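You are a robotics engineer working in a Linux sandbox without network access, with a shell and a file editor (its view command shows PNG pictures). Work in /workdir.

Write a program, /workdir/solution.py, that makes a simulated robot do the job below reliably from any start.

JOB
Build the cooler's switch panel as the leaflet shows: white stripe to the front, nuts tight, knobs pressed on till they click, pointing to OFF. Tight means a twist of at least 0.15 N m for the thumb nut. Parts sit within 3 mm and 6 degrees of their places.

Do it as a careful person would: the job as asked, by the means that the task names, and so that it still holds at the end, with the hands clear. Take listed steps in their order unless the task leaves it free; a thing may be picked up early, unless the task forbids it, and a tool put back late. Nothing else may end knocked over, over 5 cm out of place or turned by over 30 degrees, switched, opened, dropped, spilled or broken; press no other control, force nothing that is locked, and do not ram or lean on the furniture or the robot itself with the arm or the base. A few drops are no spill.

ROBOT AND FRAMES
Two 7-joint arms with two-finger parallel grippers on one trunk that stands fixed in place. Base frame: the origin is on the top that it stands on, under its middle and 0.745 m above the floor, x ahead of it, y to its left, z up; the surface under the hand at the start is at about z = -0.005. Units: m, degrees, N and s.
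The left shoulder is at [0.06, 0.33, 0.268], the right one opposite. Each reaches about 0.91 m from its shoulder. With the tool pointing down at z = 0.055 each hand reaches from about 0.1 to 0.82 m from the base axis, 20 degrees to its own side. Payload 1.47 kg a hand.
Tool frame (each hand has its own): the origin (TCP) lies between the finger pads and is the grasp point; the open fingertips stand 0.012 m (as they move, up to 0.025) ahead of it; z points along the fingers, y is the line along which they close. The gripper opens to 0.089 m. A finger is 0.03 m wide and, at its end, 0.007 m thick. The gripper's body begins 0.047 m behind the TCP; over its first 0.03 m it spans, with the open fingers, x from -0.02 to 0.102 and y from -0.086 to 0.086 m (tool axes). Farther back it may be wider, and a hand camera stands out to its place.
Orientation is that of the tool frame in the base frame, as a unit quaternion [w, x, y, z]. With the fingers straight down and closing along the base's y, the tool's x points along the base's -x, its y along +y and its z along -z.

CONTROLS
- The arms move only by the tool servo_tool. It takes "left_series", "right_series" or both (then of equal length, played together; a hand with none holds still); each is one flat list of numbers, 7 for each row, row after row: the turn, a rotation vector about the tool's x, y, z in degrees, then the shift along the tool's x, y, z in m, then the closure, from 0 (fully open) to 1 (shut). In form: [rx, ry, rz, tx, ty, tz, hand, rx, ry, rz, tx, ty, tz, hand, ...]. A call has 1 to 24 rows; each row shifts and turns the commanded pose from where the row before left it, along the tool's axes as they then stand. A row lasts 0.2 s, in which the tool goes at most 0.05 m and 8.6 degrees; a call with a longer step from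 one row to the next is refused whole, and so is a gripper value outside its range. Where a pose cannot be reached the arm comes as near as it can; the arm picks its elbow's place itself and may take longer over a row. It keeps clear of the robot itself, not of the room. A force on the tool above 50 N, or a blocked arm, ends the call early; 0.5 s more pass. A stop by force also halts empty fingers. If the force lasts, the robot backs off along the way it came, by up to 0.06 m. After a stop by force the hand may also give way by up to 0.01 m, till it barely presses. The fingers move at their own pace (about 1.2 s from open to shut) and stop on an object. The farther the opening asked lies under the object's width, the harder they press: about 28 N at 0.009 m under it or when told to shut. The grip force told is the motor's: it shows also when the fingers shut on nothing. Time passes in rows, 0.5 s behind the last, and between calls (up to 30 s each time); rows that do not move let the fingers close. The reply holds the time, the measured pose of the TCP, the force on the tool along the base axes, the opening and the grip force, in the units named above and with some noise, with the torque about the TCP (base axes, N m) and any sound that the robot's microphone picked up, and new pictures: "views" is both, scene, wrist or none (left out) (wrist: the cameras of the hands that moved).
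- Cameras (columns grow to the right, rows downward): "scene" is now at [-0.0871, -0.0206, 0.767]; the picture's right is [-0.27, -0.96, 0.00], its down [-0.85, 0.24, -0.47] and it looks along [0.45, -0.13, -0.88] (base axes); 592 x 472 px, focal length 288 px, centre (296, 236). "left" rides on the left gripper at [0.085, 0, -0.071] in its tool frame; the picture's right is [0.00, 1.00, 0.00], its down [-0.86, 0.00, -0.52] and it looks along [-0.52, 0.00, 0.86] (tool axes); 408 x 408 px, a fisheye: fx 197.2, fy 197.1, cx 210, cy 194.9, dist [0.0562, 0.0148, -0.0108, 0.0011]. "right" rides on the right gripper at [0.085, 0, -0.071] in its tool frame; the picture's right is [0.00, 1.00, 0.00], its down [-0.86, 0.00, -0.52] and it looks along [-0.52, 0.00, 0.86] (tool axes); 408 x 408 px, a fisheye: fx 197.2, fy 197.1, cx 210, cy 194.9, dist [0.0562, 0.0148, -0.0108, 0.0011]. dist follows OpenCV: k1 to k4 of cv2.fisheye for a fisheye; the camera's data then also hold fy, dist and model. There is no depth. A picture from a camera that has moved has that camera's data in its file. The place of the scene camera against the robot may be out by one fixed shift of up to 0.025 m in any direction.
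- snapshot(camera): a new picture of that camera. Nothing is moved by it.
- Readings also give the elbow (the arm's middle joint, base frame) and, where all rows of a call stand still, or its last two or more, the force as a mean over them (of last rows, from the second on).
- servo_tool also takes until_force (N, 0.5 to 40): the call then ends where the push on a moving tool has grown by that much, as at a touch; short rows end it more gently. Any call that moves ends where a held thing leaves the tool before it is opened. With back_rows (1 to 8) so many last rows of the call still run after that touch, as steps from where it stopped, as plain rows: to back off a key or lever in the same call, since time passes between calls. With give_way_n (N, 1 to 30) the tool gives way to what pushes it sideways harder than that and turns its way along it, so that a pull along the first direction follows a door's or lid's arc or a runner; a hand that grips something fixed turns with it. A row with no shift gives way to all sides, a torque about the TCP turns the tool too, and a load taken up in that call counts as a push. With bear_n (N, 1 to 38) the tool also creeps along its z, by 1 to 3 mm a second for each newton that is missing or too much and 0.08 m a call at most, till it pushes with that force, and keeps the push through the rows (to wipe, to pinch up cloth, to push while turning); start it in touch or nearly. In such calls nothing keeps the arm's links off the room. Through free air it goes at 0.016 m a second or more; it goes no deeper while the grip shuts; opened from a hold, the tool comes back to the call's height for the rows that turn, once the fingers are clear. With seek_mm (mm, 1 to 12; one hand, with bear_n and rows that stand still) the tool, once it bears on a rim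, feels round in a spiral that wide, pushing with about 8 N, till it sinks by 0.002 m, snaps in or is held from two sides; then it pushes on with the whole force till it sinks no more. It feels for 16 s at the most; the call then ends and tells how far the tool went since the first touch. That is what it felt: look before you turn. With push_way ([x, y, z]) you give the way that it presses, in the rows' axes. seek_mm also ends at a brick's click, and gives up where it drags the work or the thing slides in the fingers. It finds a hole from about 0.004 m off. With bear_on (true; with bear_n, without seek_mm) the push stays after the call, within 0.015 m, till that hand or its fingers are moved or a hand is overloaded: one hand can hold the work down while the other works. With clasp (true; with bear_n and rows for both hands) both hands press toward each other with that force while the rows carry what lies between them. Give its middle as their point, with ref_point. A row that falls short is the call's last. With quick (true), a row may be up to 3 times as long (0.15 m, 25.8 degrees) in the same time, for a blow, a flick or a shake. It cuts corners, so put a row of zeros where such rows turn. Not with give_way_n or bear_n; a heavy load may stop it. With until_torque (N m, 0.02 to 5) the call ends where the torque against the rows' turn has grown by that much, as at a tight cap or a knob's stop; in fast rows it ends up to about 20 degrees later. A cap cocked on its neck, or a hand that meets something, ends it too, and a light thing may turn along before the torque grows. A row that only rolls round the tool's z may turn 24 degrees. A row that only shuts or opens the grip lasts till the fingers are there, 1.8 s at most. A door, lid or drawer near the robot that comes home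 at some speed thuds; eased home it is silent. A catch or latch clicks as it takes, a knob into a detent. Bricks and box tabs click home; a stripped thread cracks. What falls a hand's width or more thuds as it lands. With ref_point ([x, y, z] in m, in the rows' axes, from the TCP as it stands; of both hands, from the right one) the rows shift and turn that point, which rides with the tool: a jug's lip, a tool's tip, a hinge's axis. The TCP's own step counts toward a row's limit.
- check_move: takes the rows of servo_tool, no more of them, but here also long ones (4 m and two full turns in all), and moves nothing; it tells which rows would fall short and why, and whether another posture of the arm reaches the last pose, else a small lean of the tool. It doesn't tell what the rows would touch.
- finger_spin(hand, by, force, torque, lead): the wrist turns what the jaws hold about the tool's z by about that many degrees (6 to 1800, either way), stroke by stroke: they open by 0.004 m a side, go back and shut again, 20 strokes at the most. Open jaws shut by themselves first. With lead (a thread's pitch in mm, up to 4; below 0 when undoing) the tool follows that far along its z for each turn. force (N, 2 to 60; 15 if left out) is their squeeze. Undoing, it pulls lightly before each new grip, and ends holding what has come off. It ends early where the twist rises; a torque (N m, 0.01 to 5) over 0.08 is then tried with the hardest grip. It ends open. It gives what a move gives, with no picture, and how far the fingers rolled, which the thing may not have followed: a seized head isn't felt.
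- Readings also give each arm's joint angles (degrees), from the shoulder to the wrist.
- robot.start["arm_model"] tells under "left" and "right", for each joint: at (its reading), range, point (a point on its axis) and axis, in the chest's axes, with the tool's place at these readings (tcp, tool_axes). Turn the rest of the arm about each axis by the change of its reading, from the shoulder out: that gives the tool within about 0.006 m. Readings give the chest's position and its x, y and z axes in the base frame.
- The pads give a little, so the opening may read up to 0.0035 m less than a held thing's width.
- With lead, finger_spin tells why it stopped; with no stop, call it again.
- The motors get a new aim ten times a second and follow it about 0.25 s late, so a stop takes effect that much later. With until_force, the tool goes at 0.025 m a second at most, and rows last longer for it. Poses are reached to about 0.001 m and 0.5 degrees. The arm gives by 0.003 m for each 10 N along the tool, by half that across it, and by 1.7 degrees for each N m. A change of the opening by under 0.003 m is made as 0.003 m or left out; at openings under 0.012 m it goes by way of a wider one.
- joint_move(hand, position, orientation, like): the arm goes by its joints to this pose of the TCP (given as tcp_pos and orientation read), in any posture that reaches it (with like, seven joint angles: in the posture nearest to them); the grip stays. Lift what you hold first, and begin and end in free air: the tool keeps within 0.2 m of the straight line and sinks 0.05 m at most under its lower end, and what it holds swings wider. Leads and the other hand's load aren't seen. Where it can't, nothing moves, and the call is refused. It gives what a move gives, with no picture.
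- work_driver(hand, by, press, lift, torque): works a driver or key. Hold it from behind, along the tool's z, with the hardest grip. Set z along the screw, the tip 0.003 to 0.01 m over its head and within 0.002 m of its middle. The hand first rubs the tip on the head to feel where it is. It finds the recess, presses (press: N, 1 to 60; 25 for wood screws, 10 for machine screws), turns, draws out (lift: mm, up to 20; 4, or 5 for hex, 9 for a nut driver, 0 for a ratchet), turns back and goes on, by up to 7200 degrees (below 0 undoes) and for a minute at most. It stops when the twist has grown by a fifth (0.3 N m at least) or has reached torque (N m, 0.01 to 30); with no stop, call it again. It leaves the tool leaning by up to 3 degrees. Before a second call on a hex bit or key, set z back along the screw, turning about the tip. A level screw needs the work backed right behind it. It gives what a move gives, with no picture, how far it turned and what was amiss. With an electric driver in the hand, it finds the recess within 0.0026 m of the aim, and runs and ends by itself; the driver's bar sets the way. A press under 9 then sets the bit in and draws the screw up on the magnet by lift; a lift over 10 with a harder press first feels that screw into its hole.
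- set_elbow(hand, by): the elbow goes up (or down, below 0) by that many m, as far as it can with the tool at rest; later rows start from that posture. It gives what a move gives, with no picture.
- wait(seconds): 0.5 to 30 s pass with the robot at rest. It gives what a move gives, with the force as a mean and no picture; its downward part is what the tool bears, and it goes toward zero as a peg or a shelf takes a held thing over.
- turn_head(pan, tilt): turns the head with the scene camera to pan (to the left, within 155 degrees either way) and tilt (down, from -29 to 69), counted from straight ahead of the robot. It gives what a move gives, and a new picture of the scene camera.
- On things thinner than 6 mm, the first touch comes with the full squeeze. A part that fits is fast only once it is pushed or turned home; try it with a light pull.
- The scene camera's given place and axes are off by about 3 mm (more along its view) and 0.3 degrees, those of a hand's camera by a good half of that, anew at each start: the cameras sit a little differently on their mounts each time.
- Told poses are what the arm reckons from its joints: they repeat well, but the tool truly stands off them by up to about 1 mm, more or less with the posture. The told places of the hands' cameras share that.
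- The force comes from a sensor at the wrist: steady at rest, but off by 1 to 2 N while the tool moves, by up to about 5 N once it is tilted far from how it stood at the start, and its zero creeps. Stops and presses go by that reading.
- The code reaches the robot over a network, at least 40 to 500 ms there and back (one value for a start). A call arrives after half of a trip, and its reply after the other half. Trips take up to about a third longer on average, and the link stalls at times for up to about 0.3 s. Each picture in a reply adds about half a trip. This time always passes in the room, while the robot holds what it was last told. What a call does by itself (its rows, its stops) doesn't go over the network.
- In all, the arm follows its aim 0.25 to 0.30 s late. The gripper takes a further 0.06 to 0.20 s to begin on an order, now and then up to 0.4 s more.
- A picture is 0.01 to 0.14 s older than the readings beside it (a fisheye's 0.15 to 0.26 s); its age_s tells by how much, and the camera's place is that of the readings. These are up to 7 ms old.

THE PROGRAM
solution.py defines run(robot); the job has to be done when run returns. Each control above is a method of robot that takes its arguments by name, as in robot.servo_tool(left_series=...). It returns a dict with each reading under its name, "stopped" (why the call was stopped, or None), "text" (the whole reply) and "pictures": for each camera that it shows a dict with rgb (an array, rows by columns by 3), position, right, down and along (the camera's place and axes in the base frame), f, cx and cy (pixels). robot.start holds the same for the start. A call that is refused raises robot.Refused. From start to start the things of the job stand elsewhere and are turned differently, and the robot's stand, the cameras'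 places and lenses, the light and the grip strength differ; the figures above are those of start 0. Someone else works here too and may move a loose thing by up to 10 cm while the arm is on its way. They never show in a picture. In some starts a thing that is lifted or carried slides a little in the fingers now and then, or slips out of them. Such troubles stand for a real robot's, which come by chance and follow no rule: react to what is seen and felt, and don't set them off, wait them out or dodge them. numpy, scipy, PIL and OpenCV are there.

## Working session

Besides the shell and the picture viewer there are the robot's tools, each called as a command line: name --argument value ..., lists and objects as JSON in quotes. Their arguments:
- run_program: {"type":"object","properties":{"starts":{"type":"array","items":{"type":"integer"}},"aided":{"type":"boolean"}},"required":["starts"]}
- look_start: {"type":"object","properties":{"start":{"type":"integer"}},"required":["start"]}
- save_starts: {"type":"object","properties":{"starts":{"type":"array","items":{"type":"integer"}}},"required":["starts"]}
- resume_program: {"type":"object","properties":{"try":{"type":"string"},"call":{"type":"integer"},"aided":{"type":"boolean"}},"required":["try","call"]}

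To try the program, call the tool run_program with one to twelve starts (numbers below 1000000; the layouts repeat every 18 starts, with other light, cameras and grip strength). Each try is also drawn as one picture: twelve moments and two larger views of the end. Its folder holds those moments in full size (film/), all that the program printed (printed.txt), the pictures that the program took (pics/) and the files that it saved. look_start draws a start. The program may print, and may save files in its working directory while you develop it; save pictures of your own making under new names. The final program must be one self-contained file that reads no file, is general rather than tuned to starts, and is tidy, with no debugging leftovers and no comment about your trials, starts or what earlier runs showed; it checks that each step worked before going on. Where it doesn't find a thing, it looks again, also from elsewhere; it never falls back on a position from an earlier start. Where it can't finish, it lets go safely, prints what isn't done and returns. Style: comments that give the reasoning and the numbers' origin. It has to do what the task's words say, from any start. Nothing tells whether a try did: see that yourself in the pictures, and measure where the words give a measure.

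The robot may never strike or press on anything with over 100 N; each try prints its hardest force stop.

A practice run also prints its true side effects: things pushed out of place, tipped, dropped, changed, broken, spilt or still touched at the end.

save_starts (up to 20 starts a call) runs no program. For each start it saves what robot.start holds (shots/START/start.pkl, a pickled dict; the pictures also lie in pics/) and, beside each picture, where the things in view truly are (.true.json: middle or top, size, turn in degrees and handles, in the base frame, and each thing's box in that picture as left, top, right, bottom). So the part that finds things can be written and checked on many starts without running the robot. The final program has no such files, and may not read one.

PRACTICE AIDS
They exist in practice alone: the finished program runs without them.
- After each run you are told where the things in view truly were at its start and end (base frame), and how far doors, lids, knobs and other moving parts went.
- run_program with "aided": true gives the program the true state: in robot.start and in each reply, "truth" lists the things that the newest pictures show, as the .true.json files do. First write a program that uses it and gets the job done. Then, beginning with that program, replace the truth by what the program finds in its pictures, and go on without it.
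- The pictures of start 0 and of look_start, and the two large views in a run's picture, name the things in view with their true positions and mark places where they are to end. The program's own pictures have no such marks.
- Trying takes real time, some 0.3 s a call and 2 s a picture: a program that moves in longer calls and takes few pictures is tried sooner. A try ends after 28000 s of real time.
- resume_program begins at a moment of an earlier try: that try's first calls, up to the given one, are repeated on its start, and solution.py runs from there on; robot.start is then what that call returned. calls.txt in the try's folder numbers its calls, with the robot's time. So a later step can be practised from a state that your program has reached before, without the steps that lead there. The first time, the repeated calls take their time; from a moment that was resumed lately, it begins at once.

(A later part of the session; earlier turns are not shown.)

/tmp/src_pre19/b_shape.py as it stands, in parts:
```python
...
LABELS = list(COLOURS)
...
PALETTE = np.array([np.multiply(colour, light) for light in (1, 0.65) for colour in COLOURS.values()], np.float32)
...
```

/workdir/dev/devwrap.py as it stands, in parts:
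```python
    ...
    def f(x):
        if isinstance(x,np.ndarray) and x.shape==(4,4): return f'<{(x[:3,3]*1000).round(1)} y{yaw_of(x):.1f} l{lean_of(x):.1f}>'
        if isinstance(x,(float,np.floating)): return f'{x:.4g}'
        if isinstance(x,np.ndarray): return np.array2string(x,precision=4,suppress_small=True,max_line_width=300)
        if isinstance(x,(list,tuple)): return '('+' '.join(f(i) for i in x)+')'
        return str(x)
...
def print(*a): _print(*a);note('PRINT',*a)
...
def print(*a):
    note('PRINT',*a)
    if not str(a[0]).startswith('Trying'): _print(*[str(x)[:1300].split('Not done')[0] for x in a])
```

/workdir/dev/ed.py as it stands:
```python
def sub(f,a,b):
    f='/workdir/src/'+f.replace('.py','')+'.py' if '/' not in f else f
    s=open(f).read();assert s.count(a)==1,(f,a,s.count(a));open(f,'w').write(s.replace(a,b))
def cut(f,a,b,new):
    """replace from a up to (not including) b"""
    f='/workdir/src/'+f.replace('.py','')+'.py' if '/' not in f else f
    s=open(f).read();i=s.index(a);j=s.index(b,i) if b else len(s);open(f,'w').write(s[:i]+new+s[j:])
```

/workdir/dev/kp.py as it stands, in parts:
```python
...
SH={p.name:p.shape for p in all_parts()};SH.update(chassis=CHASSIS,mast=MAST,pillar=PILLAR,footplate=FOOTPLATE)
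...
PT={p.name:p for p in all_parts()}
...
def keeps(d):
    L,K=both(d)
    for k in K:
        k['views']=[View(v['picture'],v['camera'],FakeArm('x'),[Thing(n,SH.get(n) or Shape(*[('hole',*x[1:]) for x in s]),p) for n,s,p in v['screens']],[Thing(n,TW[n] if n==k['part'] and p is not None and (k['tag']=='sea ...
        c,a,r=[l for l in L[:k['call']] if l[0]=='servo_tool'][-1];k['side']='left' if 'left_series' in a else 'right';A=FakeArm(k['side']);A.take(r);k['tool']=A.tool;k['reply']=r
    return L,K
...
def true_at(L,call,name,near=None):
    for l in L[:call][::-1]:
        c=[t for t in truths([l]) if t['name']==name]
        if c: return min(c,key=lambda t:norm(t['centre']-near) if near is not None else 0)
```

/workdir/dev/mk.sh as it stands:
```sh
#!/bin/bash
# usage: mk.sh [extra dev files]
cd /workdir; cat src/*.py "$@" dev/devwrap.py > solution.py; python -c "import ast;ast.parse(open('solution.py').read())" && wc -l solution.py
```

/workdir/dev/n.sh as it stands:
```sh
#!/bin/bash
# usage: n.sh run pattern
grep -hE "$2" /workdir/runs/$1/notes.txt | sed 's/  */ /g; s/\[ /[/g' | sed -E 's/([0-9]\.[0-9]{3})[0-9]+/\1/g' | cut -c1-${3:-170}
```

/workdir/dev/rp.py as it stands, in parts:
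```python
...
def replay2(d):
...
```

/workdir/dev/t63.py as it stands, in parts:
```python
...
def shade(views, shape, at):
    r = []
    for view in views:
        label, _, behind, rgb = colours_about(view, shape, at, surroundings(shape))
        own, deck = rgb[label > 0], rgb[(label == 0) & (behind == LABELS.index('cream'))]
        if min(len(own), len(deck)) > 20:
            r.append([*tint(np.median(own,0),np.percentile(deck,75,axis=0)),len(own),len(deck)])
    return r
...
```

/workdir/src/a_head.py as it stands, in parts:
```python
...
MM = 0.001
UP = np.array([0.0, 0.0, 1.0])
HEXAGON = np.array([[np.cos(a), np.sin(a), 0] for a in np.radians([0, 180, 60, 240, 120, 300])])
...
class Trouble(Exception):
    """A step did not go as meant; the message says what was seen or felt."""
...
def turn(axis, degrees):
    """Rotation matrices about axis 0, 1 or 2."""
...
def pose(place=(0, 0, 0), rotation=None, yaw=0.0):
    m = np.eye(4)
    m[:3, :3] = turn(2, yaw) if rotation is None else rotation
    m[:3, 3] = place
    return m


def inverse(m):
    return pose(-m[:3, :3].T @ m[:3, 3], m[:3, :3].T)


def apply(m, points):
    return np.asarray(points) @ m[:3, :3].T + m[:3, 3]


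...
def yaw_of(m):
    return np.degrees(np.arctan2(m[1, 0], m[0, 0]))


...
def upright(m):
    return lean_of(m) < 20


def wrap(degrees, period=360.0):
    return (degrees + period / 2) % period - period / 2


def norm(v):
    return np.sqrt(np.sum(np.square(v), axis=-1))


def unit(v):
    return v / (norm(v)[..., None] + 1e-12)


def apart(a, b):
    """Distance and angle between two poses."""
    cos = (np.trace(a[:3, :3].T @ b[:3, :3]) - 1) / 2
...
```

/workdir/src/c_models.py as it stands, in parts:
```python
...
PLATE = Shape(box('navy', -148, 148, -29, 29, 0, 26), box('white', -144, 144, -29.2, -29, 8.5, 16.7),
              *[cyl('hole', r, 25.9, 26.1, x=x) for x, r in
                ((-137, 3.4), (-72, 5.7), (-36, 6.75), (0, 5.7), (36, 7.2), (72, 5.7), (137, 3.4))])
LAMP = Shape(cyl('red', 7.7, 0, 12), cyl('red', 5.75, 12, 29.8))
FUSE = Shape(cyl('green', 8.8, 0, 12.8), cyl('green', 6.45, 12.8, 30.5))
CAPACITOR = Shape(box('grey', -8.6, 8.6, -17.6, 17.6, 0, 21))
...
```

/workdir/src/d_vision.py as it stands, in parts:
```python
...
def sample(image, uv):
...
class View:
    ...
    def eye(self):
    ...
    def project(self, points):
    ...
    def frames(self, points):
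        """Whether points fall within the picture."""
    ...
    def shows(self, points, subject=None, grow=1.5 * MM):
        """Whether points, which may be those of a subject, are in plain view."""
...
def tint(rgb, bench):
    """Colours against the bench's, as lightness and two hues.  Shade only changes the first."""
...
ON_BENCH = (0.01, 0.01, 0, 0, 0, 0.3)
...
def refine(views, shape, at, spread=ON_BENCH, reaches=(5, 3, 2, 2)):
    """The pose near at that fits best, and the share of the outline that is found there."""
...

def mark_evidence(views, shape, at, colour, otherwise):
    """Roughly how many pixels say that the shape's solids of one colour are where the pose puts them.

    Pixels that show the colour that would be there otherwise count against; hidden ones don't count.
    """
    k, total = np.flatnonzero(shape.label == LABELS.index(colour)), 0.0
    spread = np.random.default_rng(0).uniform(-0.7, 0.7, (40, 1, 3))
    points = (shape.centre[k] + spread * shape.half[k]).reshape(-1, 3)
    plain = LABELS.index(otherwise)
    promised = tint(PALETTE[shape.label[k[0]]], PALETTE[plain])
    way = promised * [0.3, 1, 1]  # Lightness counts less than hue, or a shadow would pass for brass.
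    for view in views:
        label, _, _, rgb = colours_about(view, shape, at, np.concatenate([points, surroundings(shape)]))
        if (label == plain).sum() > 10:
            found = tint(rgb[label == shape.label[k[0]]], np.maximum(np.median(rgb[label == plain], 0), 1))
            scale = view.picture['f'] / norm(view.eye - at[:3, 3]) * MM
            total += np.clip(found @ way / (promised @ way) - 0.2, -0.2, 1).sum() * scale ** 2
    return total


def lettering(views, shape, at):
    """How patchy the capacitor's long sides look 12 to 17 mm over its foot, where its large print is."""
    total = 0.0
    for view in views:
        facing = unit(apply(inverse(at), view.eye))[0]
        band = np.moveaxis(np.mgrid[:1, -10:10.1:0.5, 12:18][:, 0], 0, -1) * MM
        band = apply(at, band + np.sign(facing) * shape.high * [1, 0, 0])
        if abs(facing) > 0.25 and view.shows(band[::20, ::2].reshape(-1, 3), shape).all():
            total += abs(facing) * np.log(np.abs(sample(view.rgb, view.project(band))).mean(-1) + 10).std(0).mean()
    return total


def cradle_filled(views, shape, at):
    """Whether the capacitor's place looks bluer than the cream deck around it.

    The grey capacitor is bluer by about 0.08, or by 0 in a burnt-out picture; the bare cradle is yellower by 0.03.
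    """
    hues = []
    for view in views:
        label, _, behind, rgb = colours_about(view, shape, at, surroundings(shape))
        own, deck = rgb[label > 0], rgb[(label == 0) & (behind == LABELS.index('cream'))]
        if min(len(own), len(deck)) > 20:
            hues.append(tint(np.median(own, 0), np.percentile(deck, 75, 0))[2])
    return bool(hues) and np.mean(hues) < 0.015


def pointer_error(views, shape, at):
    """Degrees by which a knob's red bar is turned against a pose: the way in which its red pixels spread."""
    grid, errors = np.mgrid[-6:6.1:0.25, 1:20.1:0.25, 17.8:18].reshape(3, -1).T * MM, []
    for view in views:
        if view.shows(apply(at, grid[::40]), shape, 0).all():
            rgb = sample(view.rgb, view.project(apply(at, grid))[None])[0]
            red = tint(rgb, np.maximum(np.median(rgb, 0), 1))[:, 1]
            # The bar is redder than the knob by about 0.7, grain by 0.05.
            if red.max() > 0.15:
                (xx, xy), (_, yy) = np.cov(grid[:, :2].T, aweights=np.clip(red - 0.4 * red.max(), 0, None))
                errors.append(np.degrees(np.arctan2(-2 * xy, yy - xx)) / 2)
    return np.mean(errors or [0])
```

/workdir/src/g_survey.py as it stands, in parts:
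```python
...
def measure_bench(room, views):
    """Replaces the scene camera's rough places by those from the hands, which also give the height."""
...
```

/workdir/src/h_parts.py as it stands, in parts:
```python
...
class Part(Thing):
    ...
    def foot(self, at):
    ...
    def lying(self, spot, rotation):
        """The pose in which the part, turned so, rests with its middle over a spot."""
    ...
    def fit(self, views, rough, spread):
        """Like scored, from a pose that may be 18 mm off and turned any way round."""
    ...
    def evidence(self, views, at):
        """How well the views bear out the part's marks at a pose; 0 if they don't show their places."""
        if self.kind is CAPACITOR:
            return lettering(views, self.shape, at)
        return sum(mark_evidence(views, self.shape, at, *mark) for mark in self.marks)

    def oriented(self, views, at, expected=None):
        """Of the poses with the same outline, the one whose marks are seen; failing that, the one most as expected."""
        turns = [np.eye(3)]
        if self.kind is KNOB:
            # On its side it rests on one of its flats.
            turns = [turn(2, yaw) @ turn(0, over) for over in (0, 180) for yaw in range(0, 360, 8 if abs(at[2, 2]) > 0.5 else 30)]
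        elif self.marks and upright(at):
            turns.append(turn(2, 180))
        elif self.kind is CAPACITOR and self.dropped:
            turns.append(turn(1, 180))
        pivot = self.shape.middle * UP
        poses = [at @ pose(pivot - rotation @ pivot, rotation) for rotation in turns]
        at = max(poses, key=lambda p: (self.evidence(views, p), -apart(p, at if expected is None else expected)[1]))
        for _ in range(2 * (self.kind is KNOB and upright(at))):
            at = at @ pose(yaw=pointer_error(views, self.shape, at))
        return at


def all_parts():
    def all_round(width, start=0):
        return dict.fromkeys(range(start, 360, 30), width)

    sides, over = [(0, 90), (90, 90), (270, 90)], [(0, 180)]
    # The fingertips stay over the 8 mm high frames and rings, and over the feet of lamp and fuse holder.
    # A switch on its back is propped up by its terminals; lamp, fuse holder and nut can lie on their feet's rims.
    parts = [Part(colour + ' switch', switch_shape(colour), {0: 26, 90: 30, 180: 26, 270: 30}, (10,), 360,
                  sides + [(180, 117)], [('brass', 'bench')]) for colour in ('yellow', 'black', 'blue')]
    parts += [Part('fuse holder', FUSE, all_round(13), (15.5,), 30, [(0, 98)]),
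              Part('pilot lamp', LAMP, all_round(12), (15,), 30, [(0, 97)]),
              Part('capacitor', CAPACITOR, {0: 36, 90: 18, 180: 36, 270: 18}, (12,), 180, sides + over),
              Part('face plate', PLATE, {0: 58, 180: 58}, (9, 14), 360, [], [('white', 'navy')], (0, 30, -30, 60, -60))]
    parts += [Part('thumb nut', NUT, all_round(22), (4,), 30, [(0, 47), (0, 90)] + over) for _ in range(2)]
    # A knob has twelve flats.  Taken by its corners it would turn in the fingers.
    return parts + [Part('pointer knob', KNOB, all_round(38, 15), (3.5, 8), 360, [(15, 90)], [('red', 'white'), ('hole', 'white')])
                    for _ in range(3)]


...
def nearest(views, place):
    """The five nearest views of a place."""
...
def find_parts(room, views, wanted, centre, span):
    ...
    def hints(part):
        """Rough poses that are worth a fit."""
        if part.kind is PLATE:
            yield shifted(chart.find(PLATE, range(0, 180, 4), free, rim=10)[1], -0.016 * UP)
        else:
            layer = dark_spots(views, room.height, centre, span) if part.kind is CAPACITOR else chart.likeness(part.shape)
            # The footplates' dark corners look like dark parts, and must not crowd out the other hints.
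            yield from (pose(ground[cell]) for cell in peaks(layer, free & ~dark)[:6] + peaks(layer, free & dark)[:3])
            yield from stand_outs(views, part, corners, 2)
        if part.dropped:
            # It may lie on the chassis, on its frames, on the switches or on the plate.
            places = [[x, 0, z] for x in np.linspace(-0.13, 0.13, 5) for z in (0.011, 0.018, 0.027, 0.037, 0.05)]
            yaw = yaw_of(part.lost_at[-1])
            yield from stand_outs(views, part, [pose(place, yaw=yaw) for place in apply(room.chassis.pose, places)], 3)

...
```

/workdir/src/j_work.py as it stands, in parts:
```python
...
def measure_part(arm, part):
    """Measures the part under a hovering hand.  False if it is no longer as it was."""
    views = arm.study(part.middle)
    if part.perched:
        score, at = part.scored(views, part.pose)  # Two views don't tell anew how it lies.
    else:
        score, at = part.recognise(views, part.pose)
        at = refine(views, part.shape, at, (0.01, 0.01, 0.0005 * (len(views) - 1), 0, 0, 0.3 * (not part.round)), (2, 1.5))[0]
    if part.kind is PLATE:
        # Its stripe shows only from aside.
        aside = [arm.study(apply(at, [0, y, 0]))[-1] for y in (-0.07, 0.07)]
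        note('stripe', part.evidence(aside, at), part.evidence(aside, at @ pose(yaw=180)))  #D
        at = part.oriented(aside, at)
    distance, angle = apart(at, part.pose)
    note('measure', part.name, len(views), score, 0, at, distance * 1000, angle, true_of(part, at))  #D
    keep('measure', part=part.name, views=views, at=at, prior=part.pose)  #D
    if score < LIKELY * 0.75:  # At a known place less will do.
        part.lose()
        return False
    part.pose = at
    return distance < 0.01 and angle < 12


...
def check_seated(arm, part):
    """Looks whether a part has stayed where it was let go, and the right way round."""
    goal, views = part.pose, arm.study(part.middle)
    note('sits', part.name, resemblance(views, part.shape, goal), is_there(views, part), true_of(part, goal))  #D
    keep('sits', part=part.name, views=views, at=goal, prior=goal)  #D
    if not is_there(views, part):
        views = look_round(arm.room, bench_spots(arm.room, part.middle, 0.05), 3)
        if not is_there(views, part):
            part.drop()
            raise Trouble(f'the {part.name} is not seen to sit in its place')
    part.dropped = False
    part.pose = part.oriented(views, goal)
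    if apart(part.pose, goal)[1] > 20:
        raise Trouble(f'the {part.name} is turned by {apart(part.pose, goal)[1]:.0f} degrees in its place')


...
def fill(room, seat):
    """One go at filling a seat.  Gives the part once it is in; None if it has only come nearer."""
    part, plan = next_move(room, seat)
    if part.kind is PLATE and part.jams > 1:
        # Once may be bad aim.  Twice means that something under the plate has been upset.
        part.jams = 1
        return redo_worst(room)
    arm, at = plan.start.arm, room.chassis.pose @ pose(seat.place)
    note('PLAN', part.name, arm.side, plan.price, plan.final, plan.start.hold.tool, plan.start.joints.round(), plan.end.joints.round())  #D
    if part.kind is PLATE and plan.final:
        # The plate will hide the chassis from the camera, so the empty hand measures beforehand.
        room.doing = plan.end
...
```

View /tmp/a.png

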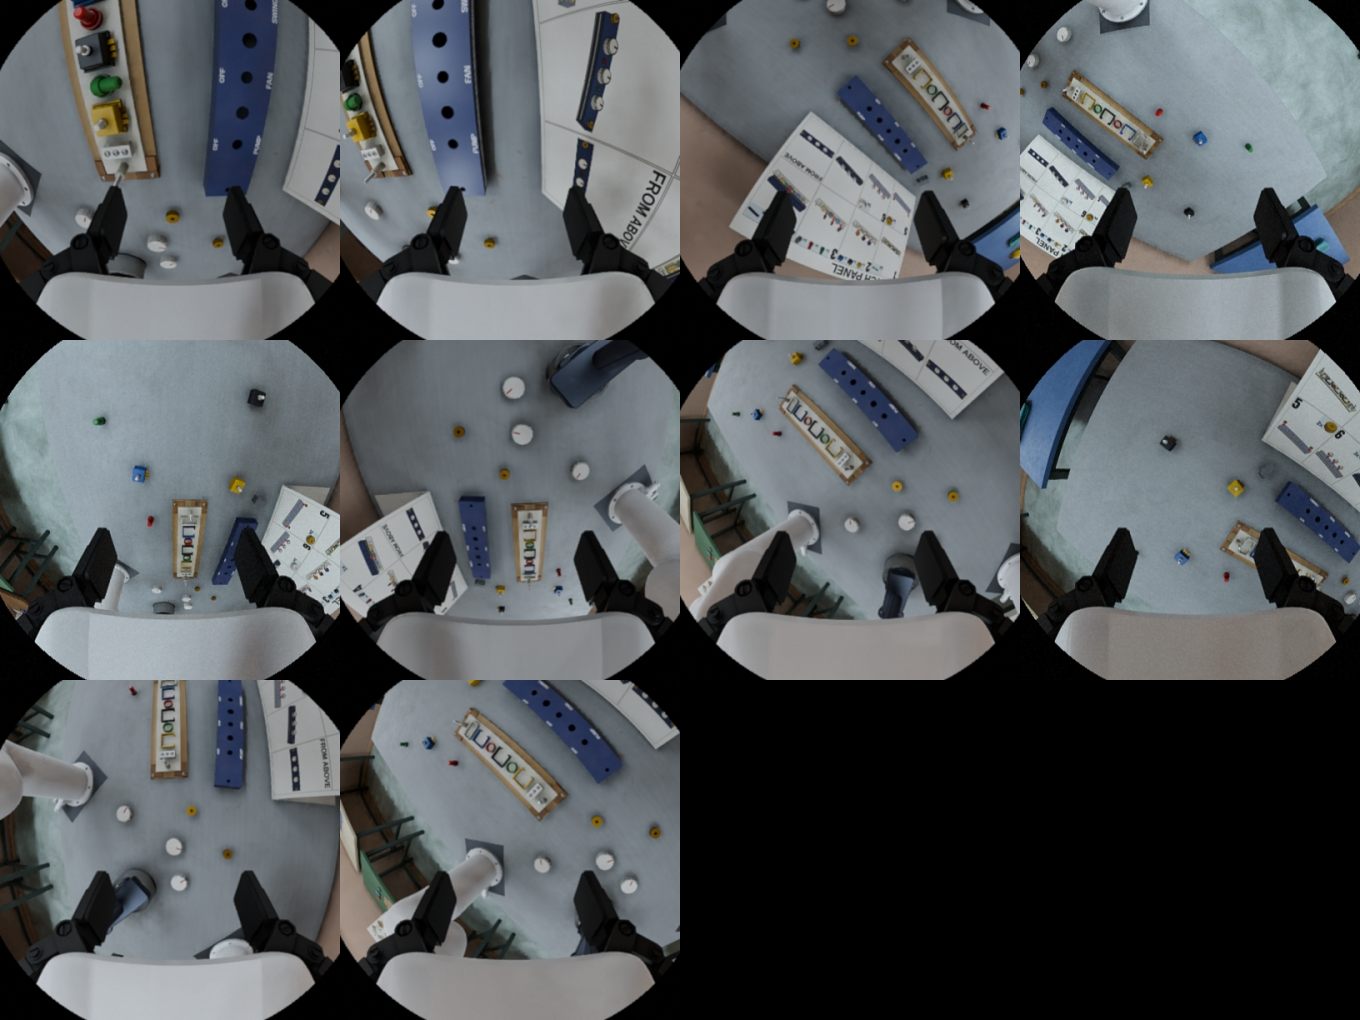

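```bash
cd /workdir/dev; cat > t67.py <<'EOF'
from kp import *
G=np.moveaxis(np.mgrid[35:-35:-0.25,-155:155:0.25],0,-1)[...,::-1];G=np.concatenate([G,np.full(G.shape[:2]+(1,),26)],-1)*MM
tot=np.zeros(G.shape);W=np.zeros(G.shape[:2]+(1,))
for d in sorted(glob.glob('/workdir/runs/023_*')):
    L,K=keeps(d.split('/')[-1])
    for k in K:
        if k['tag']=='measure' and k['part']=='face plate':
            for v in k['views']:
                P=apply(k['at'],G);w=v.frames(P)[...,None]/norm(P-v.eye)[...,None]**6;tot+=w*sample(v.rgb,v.project(P));W+=w
im=np.clip(tot/W,0,255).astype(np.uint8)
for x in range(-150,151,10): cv2.line(im,((x+155)*4,0),((x+155)*4,8 if x%50 else 16),(255,255,0))
for y in range(-30,31,5): cv2.line(im,(0,(35-y)*4),(8 if y%10 else 16,(35-y)*4),(255,255,0))
cv2.imwrite('/tmp/a.png',im[...,::-1])
EOF
python t67.py
```

```text
(no output)
```

View /tmp/a.png

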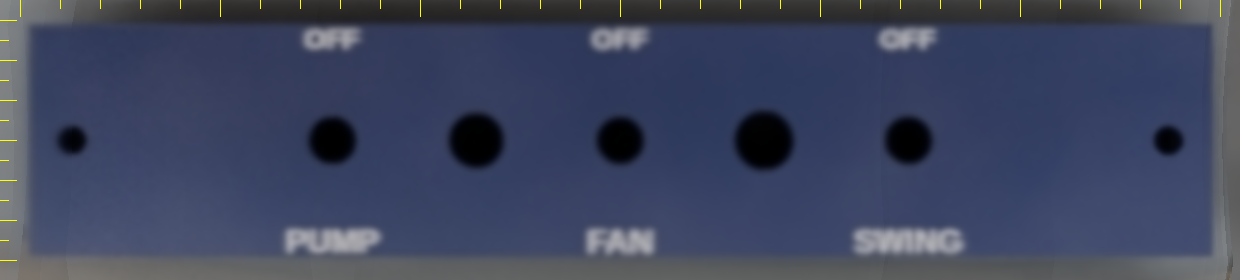

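```bash
cd /workdir/dev; cat > t68.py <<'EOF'
from kp import *
def long_words(views, shape, at):
    total = 0.0
    for view, x in itertools.product(views, (-72, 72)):
        points = apply(at, [[[x + s * d, -24.5, 26] for s in (1, -1) for d in row] for row in ((9, 10.5), (20, 23))] * np.array(MM))
        if view.shows(points.reshape(-1, 3), shape).all():
            ends, bare = np.abs(sample(view.rgb, view.project(points))).mean((1, 2)) + 10
            total += (np.log(ends / bare) - 0.2) * (view.picture['f'] * MM / norm(view.eye - points[0, 0])) ** 2
    return total
R={};sh=SH['face plate']
def add(tag,V,at,t,d):
    if abs(wrap(t['yaw']-yaw_of(at)))>90: at=at@pose(yaw=180)
    R.setdefault(tag,[]).append([f(p) for f in (lambda p:long_words(V,sh,p),lambda p:mark_evidence(V,sh,p,'white','navy')) for p in (at,at@pose(yaw=180))])
for d in sorted(glob.glob('/workdir/runs/02[0-4]_*')):
    d=d.split('/')[-1];L,K=keeps(d)
    for k in K:
        if k['tag'] in('measure','sits') and k['part']=='face plate':
            t=true_at(L,k['call'],'face plate')
            if norm((t['T']-k['at'])[:2,3])<0.01: add(k['tag'],k['views'],k['at'],t,d)
    if d[:3] in('022','023','024'):
        room,views,tr,_=replay2(d);measure_bench(room,views);t=next(t for t in tr if t['name']=='face plate');V=nearest(views,t['T'][:3,3]);T=t['T'].copy();T[2,3]=room.height
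        add('survey',V,refine(V,sh,T)[0],t,d)
for n,a in R.items():
    a=np.array(a);print(n,len(a));print(np.percentile(np.c_[a[:,:2],a[:,0]-a[:,1],a[:,2]-a[:,3]],[0,5,50,100],axis=0).T.round(2))
EOF
time python t68.py
```

```text
measure 76
[[ 0.17  0.88  1.42  2.54]
 [-0.92 -0.81 -0.62 -0.15]
 [ 0.75  1.48  2.01  3.22]
 [ 0.    0.    0.    0.  ]]
sits 43
[[ 0.03  0.79  1.29  2.1 ]
 [-0.96 -0.9  -0.65 -0.03]
 [ 0.68  1.2   1.88  2.85]
 [ 0.    0.    0.    0.  ]]
survey 32
[[  0.66   0.68   0.95   1.47]
 [ -0.37  -0.36  -0.2   -0.07]
 [  0.74   0.83   1.16   1.83]
 [-10.84   1.11  14.76  30.03]]
real	3m36.076s
user	3m35.729s
sys	0m2.241s
```

```bash
cd /workdir/dev; cat > t69.py <<'EOF'
from kp import *
def top_strength(views, shape, at):
    top = apply(at, shape.high * UP + np.multiply.outer([3 * MM, 13 * MM], HEXAGON))
    promised, found = tint(PALETTE[shape.label[0]], PALETTE[LABELS.index('navy')]), []
    for view in views:
        if view.shows(top[0],shape).all():
            own, plate = np.median(sample(view.rgb, view.project(top)), 1)
            t=tint(own, np.maximum(plate, 1));found.append([t[0]-promised[0],t[1] / promised[1]])
    return found
R={}
for d in sorted(glob.glob('/workdir/runs/02[0-4]_*')):
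    d=d.split('/')[-1];L,K=keeps(d)
    for k in K:
        if k['tag']=='sits' and k['part']=='face plate':
            for n in ('pilot lamp','fuse holder'):
                at=[t.pose for t in k['views'][0].neighbours if t.name==n][0];t=true_at(L,k['call'],n);f=top_strength(k['views'],SH[n],at)
                if t['tilt']>5 or not f: print(d,n,t['tilt'],np.round(f,2).tolist())
                else: R.setdefault(n,[]).append([*np.max(f,0),len(f)])
for n,a in R.items(): print(n,len(a),np.percentile(a,[0,5,50,100],axis=0).T.round(2).tolist())
EOF
time python t69.py; for s in 104 105 106 107 108 109 110 111; do echo "== $s"; ./n.sh 024_start$s "suspects|UPSET|PRINT|sits cap" 110 | sed -E 's/^\[[0-9]+\/[0-9]+#([0-9]+)\] (PRINT Trying again: )?/\1 /'; done
```

```text
023_start102 pilot lamp 68 [[-1.0299999713897705, 0.6700000166893005], [-1.2200000286102295, 0.2199999988079071]]
024_start105 pilot lamp 72 [[-0.8500000238418579, 0.09000000357627869], [-0.9200000166893005, 0.949999988079071]]
024_start106 fuse holder 73 [[-0.1899999976158142, 0.05000000074505806], [-0.8299999833106995, 1.1399999856948853]]
024_start107 pilot lamp 69 [[-0.7099999785423279, 0.3499999940395355], [-0.9800000190734863, 0.7300000190734863]]
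024_start111 pilot lamp 69 [[-0.9900000095367432, -0.05000000074505806], [-1.059999942779541, 0.6600000262260437]]
pilot lamp 39 [[-0.17, -0.13, 0.04, 0.3], [1.17, 1.37, 1.62, 2.0], [2.0, 2.0, 2.0, 2.0]]
fuse holder 42 [[0.3, 0.33, 0.39, 0.46], [0.78, 0.85, 1.05, 1.31], [2.0, 2.0, 2.0, 2.0]]
== 104
40 UPSET yellow switch
196 (test) capacitor.
228 the fingers shut to 21 mm, which is not the width of the capacitor.
243 the fingers shut to 21 mm, which is not the width of the capacitor.
332 sits capacitor 0.064 True T[1.0 -1.0 1.0 y-179.7 l0]
370 the face plate stops 11 mm too high.
419 the face plate stops 11 mm too high.
438 suspects (0.236 0.499 0.630 0.692 0.441 0.586)
530 PRINT The panel is built.
== 105
125 the fingers shut to 0 mm, which is not the width of the fuse holder.
208 UPSET pilot lamp
234 (test) capacitor.
272 sits capacitor 0.360 True T[-0.9 -0.4 0.9 y179.8 l0]
306 PRINT The panel is built.
== 106
110 the blue switch stops 5 mm too high.
169 UPSET fuse holder
207 no hand can bring what looks like the capacitor to its seat.
215 no hand can bring what looks like the capacitor to its seat.
255 (test) capacitor.
322 the capacitor stops 6 mm too high.
364 the capacitor stops 7 mm too high.
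411 the capacitor stops 7 mm too high.
512 the capacitor slipped out of the fingers.
536 the right arm has no clear way.
605 sits capacitor 0.658 True T[-0.4 0.1 -0.1 y179.9 l0]
647 PRINT The panel is built.
== 107
161 UPSET pilot lamp
190 (test) capacitor.
199 no hand can bring what looks like the capacitor to its seat.
210 no hand can bring what looks like the capacitor to its seat.
344 sits capacitor 0.069 True T[-0.8 0.7 1.5 y179.7 l0]
374 the left hand cannot get down with the face plate.
412 the left hand cannot get down with the face plate.
454 the left hand cannot get down with the face plate.
505 PRINT The panel is built.
== 108
82 the black switch stops 6 mm too high.
139 UPSET blue switch
230 (test) capacitor.
315 the capacitor stops 3 mm too high.
322 the capacitor slipped out of the fingers.
368 sits capacitor 0.316 True T[-0.6 0.5 0.6 y0.6 l0]
404 the face plate stops 12 mm too high.
455 the face plate stops 13 mm too high.
478 suspects (0.522 0.422 0.259 0.428 0.427 0.400)
528 the blue switch stops 4 mm too high.
593 the face plate slipped out of the fingers.
646 PRINT The panel is built.
== 109
43 UPSET yellow switch
67 the fingers shut to 0 mm, which is not the width of the black switch.
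88 the right hand does not reach far enough.
101 the right hand does not reach far enough.
112 the right hand does not reach far enough.
126 the right hand does not reach far enough.
274 (test) capacitor.
283 no hand can bring what looks like the capacitor to its seat.
291 no hand can bring what looks like the capacitor to its seat.
299 no hand can bring what looks like the capacitor to its seat.
457 sits capacitor 0.322 True T[0.6 0.6 1.8 y-180.0 l0]
498 PRINT The panel is built.
== 110
110 UPSET blue switch
204 (test) capacitor.
276 sits capacitor 0.514 True T[0.6 -0.7 -0.8 y-179.8 l0]
311 the face plate stops 10 mm too high.
360 the face plate stops 12 mm too high.
380 suspects (0.505 0.387 0.218 0.348 0.361 0.288)
476 PRINT The panel is built.
== 111
34 the fingers shut to 0 mm, which is not the width of the yellow switch.
195 UPSET pilot lamp
225 (test) capacitor.
266 sits capacitor 0.114 True T[-0.3 0.3 -0.3 y-180.0 l0]
307 PRINT The panel is built.
real	0m7.370s
user	0m5.435s
sys	0m1.725s
```

```bash
cd /workdir/dev; sed -i 's/found.append(\[t\[0\]-promised\[0\],t\[1\] \/ promised\[1\]\])/found.append([float(own[c]\/plate[c]) for c in [PALETTE[shape.label[0]].argmax()]])/' t69.py; python t69.py; for a in "106 95 112" "106 308 323" "106 352 365" "108 68 83"; do set -- $a; ./n.sh 024_start$1 "." 170 | awk -F'#' -v a=$2 -v b=$3 '{split($2,x,"]"); if (x[1]>=a && x[1]<=b) print}' | grep -vE "sweep|cand|move"| sed -E 's/^\[[0-9]+\/[0-9]+#([0-9]+)\] /\1 /' | cut -c1-130; echo; done
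```

```text
023_start102 pilot lamp 68 [[0.3], [0.08]]
024_start105 pilot lamp 72 [[0.15], [0.49]]
024_start106 fuse holder 73 [[0.49], [0.3]]
024_start107 pilot lamp 69 [[0.3], [0.33]]
024_start111 pilot lamp 69 [[0.06], [0.27]]
pilot lamp 39 [[2.1, 2.46, 2.98, 3.89], [2.0, 2.0, 2.0, 2.0]]
fuse holder 42 [[1.66, 1.67, 1.8, 2.12], [2.0, 2.0, 2.0, 2.0]]
95 grip blue switch 0.030 [-0.523 -0.131 0.341] [-0.1 0. 0.1]
101 seat 2 0.748 <[0.3 0.3 0.2] y0.0 l0.0>
106 settled [0.044 0.16 -0.391] 0.171 0.128
107 touch 3 [-0.274 0.068 4.591] [-0.4 0.1 0.6] T[-0.0 0.7 -4.4 y0.3 l0]
108 touch 8 [-0.074 -0.031 4.591] [-0.2 0.1 0.3] T[-0.2 -0.2 -4.4 y0.5 l0]
109 seek [0.325 -1.931 4.691] [1. -2.4 9.4] None T[-0.7 0.5 -4.5 y-0.2 l1]
110 PRINT Trying again: the blue switch stops 5 mm too high.

311 seat 2 0.813 <[0.4 -0.1 -0.1] y-0.0 l0.0>
318 settled [0.153 0.018 0.726] 0.410 0.224
319 touch 3 [0.117 -0.013 7.273] [-0.2 0.1 0.4] T[-1.1 -1.0 1.2 y-19.5 l90]
320 touch 8 [0.317 -0.013 7.173] [-0.6 0.1 0.9] T[-1.3 -1.0 1.3 y-14.5 l90]
321 seek [3.217 0.286 6.373] [-1.4 -0.4 7.7] None T[-1.2 -1.2 2.1 y-49.3 l90]
322 PRINT Trying again: the capacitor stops 6 mm too high.

352 seat 2 0.870 <[-0. 1.6 0.1] y-0.1 l0.0>
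360 settled [0.399 0.207 -0.499] 0.116 -0.021
361 touch 3 [-0.422 -0.167 6.899] [-1. 0.5 0.6] T[1.2 1.5 1.4 y-53.8 l90]
362 touch 8 [-0.322 -0.267 6.899] [-0.9 0.4 0.6] T[1.1 1.6 1.4 y-53.6 l90]
363 seek [-0.022 2.032 6.999] [-10.6 -1.2 12. ] None T[1.0 1.5 1.3 y-19.7 l89]
364 PRINT Trying again: the capacitor stops 7 mm too high.

70 seat 2 0.770 <[0.1 -0.2 0.8] y-0.1 l0.0>
78 settled [-0.415 -0.517 0.400] 0.136 0.074
79 touch 3 [0.262 0.446 5.899] [0.4 0.1 0.2] T[-0.2 -0.7 -5.1 y-0.2 l0]
80 touch 8 [0.362 0.346 5.899] [0.4 0. 0.5] T[0.7 -0.6 -5.1 y-0.2 l0]
81 seek [-1.937 -1.054 6.099] [0.8 3.2 12.3] None T[-0.2 -0.1 -5.3 y0.5 l0]
82 PRINT Trying again: the black switch stops 6 mm too high.
```

```bash
cd /workdir/dev; cat > /tmp/e.py <<'EOF'
import sys; sys.path.insert(0,'/workdir/dev')
from ed import *
cut('d_vision', "def lettering(", "def cradle_filled", '''def lettering(views, shape, at):
    """Evidence that the capacitor's large print is where the pose puts it: high on its long sides."""
    total = 0.0
    for view in views:
        facing = unit(apply(inverse(at), view.eye))[0]
        band = np.moveaxis(np.mgrid[:1, -10:10.1:0.5, 12:18][:, 0], 0, -1) * MM
        band = apply(at, band + np.sign(facing) * shape.high * [1, 0, 0])
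        if abs(facing) > 0.25 and view.shows(band[::20, ::2].reshape(-1, 3), shape).all():
            # Along the band, print makes the lightness vary by a tenth, and grain by a fiftieth.
            total += abs(facing) * (lightness(view, band).std(0).mean() - 0.04)
    return total


def long_words(views, shape, at):
    """Evidence that the face plate's front is where the pose puts it.

    The white stripe is hidden from above and may be in deep shade.  Over it stand
    PUMP and SWING, which reach 12 mm to each side, where OFF at the back reaches 7.
    """
    total = 0.0
    for view, x in itertools.product(views, (-72, 72)):
        spots = [[(x + s * d, -24.5, 26) for s in (1, -1) for d in row] for row in ((9, 10.5), (20, 23))]
        spots = apply(at, np.array(spots) * MM)
        if view.shows(spots.reshape(-1, 3), shape).all():
            ends, bare = lightness(view, spots).mean(1)
            total += (ends - bare - 0.2) / norm(view.eye - spots[0, 0]) ** 2
    return total


def shows_through(view, shape, at):
    """Whether the top of a lamp or fuse holder is seen in its hole in the face plate.

    In its own colour it is at least 1.6 times as bright as the plate, and an empty hole half as bright.
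    """
    rings = apply(at, shape.high * UP + np.multiply.outer([3 * MM, 13 * MM], HEXAGON))
    top, plate = np.median(sample(view.rgb, view.project(rings)), 1)[:, PALETTE[shape.label[0]].argmax()]
    return top > 0.85 * plate


''')
sub('d_vision', "def lettering(", '''def lightness(view, points):
    return np.log(np.abs(sample(view.rgb, view.project(points))).mean(-1) + 10)


def lettering(''')
sub('d_vision', "def mark_evidence(views, shape, at, colour, otherwise):", "def coloured_mark(colour, otherwise, views, shape, at):")
cut('h_parts', "        if self.kind is CAPACITOR:\n            return lettering", "\n    def oriented", "        return sum(mark(views, self.shape, at) for mark in self.marks)\n")
cut('h_parts', "        elif self.marks and upright(at):", "        pivot = self.shape.middle * UP", """        elif self.kind is CAPACITOR:
            turns += [turn(1, 180)] * self.dropped
        elif self.marks and upright(at):
            turns.append(turn(2, 180))
""")
sub('h_parts', "[('brass', 'bench')]", "[partial(coloured_mark, 'brass', 'bench')]")
sub('h_parts', "180, sides + over)", "180, sides + over, [lettering])")
sub('h_parts', "[('white', 'navy')]", "[long_words]")
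sub('h_parts', "[('red', 'white'), ('hole', 'white')]", "[partial(coloured_mark, colour, 'white') for colour in ('red', 'hole')]")
cut('j_work', "    if part.kind is PLATE:\n        # Its stripe", "    distance, angle = apart(at, part.pose)", "")
sub('j_work', """    part.dropped = False
    part.pose = part.oriented""", """    for inner in arm.room.parts:
        if part.kind is PLATE and inner.kind in (LAMP, FUSE):
            if not any(shows_through(view, inner.shape, inner.pose) for view in views):
                part.perched, part.jams = True, 2  # It has to come off again.
                raise Trouble(f'the {inner.name} does not show through the face plate')
    part.dropped = False
    part.pose = part.oriented""")
sub('j_work', "part.jams > 1:", "part.jams > 1 and not part.perched:")
EOF
python /tmp/e.py; ./mk.sh; cat lib.py | head -12; cat > t70.py <<'EOF'
from kp import *
p=PT['capacitor'];p.dropped=True;res=[]
for d in sorted(glob.glob('/workdir/runs/02[1-4]_*')):
    d=d.split('/')[-1];L,K=keeps(d)
    for k in K:
        if k['tag']=='measure' and k['part']=='capacitor':
            t=true_at(L,k['call'],'capacitor');V=k['views'];rough=k['prior']
            if norm(t['centre']-apply(rough,p.shape.middle))>0.02 or t['foot_top_z'][0]>0.003 or t['tilt']%90: continue
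            spot = np.append(apply(rough, p.shape.middle)[:2], p.foot(rough))
            fits=[p.fit(V,p.lying(spot,r),ON_BENCH) for r in [np.eye(3)]+p.falls[:2]]
            E=[p.evidence(V,p.oriented(V,a)) for s,a in fits];h=t['foot_top_z'][1]-t['foot_top_z'][0]
            tr=int(np.argmin(np.abs(np.array([0.021,0.035,0.017])-h)));S=np.array([s for s,a in fits]);res.append((tr,S,np.array(E)))
print(np.bincount([r[0] for r in res]))
for w in (0,1,2,4):
    m=np.array([(S+w*E)[tr]-np.delete(S+w*E,tr).max() for tr,S,E in res]);print(w,(m<0).sum(),np.sort(m)[:10].round(2),[res[i][0] for i in np.argsort(m)[:10]])
EOF
time python t70.py
```

```text
2221 solution.py
import glob,pickle,sys,time,json
for _f in sorted(glob.glob('/workdir/src/*.py')): exec(compile(open(_f).read(),_f,'exec'))
from vt import tile,load,pics
np.set_printoptions(precision=4,suppress=True,linewidth=170)
def overlay(v,items,size=None,scale=5,masked=True):
    U=[borders(v,s,T)[1] for s,T in items];uv=np.concatenate(U)
    if not len(uv): return np.zeros((10,10,3),np.uint8)
    c=(uv.min(0)+uv.max(0))/2
    w,h=size if size else (uv.max(0)-uv.min(0)+16).astype(int)
    M=np.array([[scale,0,(w/2-c[0])*scale],[0,scale,(h/2-c[1])*scale]])
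    im=cv2.warpAffine(np.ascontiguousarray(v.picture['rgb']),M,(int(w*scale),int(h*scale)),flags=cv2.INTER_CUBIC)
    im=np.clip(im*1.3,0,255).astype(np.uint8)
[62  1 46]
0 20 [-0.34 -0.27 -0.22 -0.2  -0.18 -0.17 -0.15 -0.14 -0.13 -0.12] [2, 2, 0, 2, 0, 0, 0, 0, 2, 2]
1 14 [-0.2  -0.19 -0.18 -0.18 -0.18 -0.17 -0.08 -0.08 -0.07 -0.06] [0, 0, 0, 0, 1, 0, 2, 2, 2, 2]
2 21 [-0.5  -0.46 -0.46 -0.41 -0.33 -0.31 -0.29 -0.28 -0.24 -0.22] [2, 2, 2, 2, 0, 0, 1, 2, 0, 0]
4 26 [-1.36 -1.29 -1.25 -1.25 -1.22 -1.02 -0.9  -0.84 -0.81 -0.74] [2, 0, 2, 2, 2, 2, 2, 2, 2, 2]
real	1m51.244s
user	2m33.705s
sys	0m0.895s
```

```bash
cd /workdir && ls && wc -l src/* && cat dev/mk.sh && ls runs 2>/dev/null | tail -5; ls dev | head -100
```

```text
dev
pics
runs
shots
solution.py
src
start0
   105 src/a_head.py
   139 src/b_shape.py
    68 src/c_models.py
   486 src/d_vision.py
   114 src/e_body.py
   331 src/f_arm.py
    84 src/g_survey.py
   232 src/h_parts.py
   177 src/i_plan.py
   442 src/j_work.py
  2178 total
#!/bin/bash
# usage: mk.sh [extra dev files]
cd /workdir; cat src/*.py "$@" dev/devwrap.py > solution.py; python -c "import ast;ast.parse(open('solution.py').read())" && wc -l solution.py
024_start107
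024_start108
024_start109
024_start110
024_start111
base0.py
devwrap.py
dims.py
drop.py
e1.py
e2.py
e3.py
e4.py
e5.py
e6.py
e7.py
e8.py
ed.py
fake.py
kin0.py
kp.py
lay.pkl
lay.py
lib.py
maps.py
mk.sh
n.sh
ov.py
rp.py
t1.py
t10.py
t11.py
t12.py
t13.py
t14.py
t15.py
t16.py
t17.py
t18.py
t19.py
t2.py
t20.py
t21.py
t3.py
t30.py
t31.py
t4.py
t40.py
t41.py
t42.py
t43.py
t44.py
t45.py
t46.py
t47.py
t48.py
t49.py
t5.py
t50.py
t51.py
t52.py
t53.py
t54.py
t55.py
t6.py
t60.py
t61.py
t62.py
t63.py
t64.py
t65.py
t66.py
t67.py
t68.py
t69.py
t7.py
t70.py
t8.py
t9.py
tr.sh
upset.py
vt.py
```

```bash
cd /workdir && cat dev/upset.py && cat dev/devwrap.py && dev/mk.sh dev/upset.py
```

```text
# ---- development only: leave an inner part badly seated, and tumble the capacitor
_lower=lower;_take=take;_cs=check_seated;_U={}
def _init(room):
    if not _U:
        _U['rng']=rng=np.random.default_rng(int(abs(room.chassis.pose[0,3])*1e7));_U['bad']=room.parts[rng.integers(5)];_U['cap']=room.parts[5];_U['skip']=None
def take(part,grasp):
    _take(part,grasp);arm=grasp.arm;_init(arm.room)
    if part is _U['cap']:
        _U['cap']=None;t=nudged(arm.tool,np.r_[0,0,0.05,unit(_U['rng'].normal(size=2))*0.55,0])
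        if arm.slid_posture(arm.joints,t,arm.gap) is not None and arm.can_slide(t): arm.slide(t)
        note('LETGO',part.name,arm.tool);arm.load=None
        arm.grip(arm.gap+0.006);arm.servo([STILL]*3);arm.grip(0);part.drop();raise Slip(f'(test) {part.name}')
def lower(arm,goal,entry,enough,feel=False):
    if feel and arm.load is _U['bad']:
        _U['skip'],_U['bad']=arm.load,None;note('UPSET',arm.load.name)
        return _lower(arm,shifted(goal,arm.room.chassis.pose[:3,1]*_U['rng'].choice([-1,1])*0.005),entry,9*MM)
    return _lower(arm,goal,entry,enough,feel)
def check_seated(arm,part):
    if part is _U['skip']: _U['skip']=None;part.pose[2,3]=arm.room.chassis.pose[2,3]+0.011;return
    return _cs(arm,part)
_ls=leaflet_steps
def leaflet_steps(): return _ls()[:7]


# ---- development harness (not part of the final program)
import pickle, time, traceback
_LOG=[];_T0=time.time();_NOW=[0.0];_TRUTH={}
def note(*a):
    def f(x):
        if isinstance(x,np.ndarray) and x.shape==(4,4): return f'<{(x[:3,3]*1000).round(1)} y{yaw_of(x):.1f} l{lean_of(x):.1f}>'
        if isinstance(x,(float,np.floating)): return f'{x:.4g}'
        if isinstance(x,np.ndarray): return np.array2string(x,precision=4,suppress_small=True,max_line_width=300)
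        if isinstance(x,(list,tuple)): return '('+' '.join(f(i) for i in x)+')'
        return str(x)
    _NOTES.write(f'[{_NOW[0]:.0f}/{time.time()-_T0:.0f}#{len(_LOG)}] '+' '.join(f(x) for x in a)+'\n');_NOTES.flush()
_KEEP=[]
def keep(tag,views,**k):
    _KEEP.append(dict(tag=tag,call=len(_LOG),views=[dict(picture=v.picture,camera=v.camera,centres=v.centres,radii=v.radii,screens=[(t.name,t.shape.solids,t.pose) for t in v.screens],neighbours=[(t.name,t.pose) for t in v.neighbours]) for v in views],**k))
def true_of(part,at):
    for _,_,r in _LOG[::-1]:
        if r.get('truth'):
            c=[t for t in r['truth'] if t['name']==part.name]
            if not c: return 'T?'
            t=min(c,key=lambda t:norm(t['centre']-at[:3,3]));d=(t['centre']-apply(at,part.shape.middle))*1000
            return f"T[{d[0]:.1f} {d[1]:.1f} {1000*(t['foot_top_z'][0]-at[2,3]):.1f} y{wrap(t['yaw']-yaw_of(at)):.1f} l{t.get('tilt')}]"
    return ''
class _Spy:
    def __init__(s,r): s.r=r;s.start=r.start;s.Refused=r.Refused
    def __getattr__(s,n):
        def call(**k):
            try: r=getattr(s.r,n)(**k)
            except s.r.Refused as e: note('REFUSAL',n,str(e).replace('\n',' ')[:400]);raise
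            _NOW[0]=r.get('time',_NOW[0]);_LOG.append((n,k,r));return r
        return call
_run=run;_print=print
def print(*a): _print(*a);note('PRINT',*a)
def run(robot):
    global _NOTES
    _NOTES=open('notes.txt','w');_LOG.append(('start',{},robot.start))
    try: _run(_Spy(robot))
    except Exception: print(traceback.format_exc()[-1200:])
    note('end cpu',time.process_time());pickle.dump((_LOG,_KEEP),open('log.pkl','wb'))
def print(*a):
    note('PRINT',*a)
    if not str(a[0]).startswith('Trying'): _print(*[str(x)[:1300].split('Not done')[0] for x in a])
2245 solution.py
```

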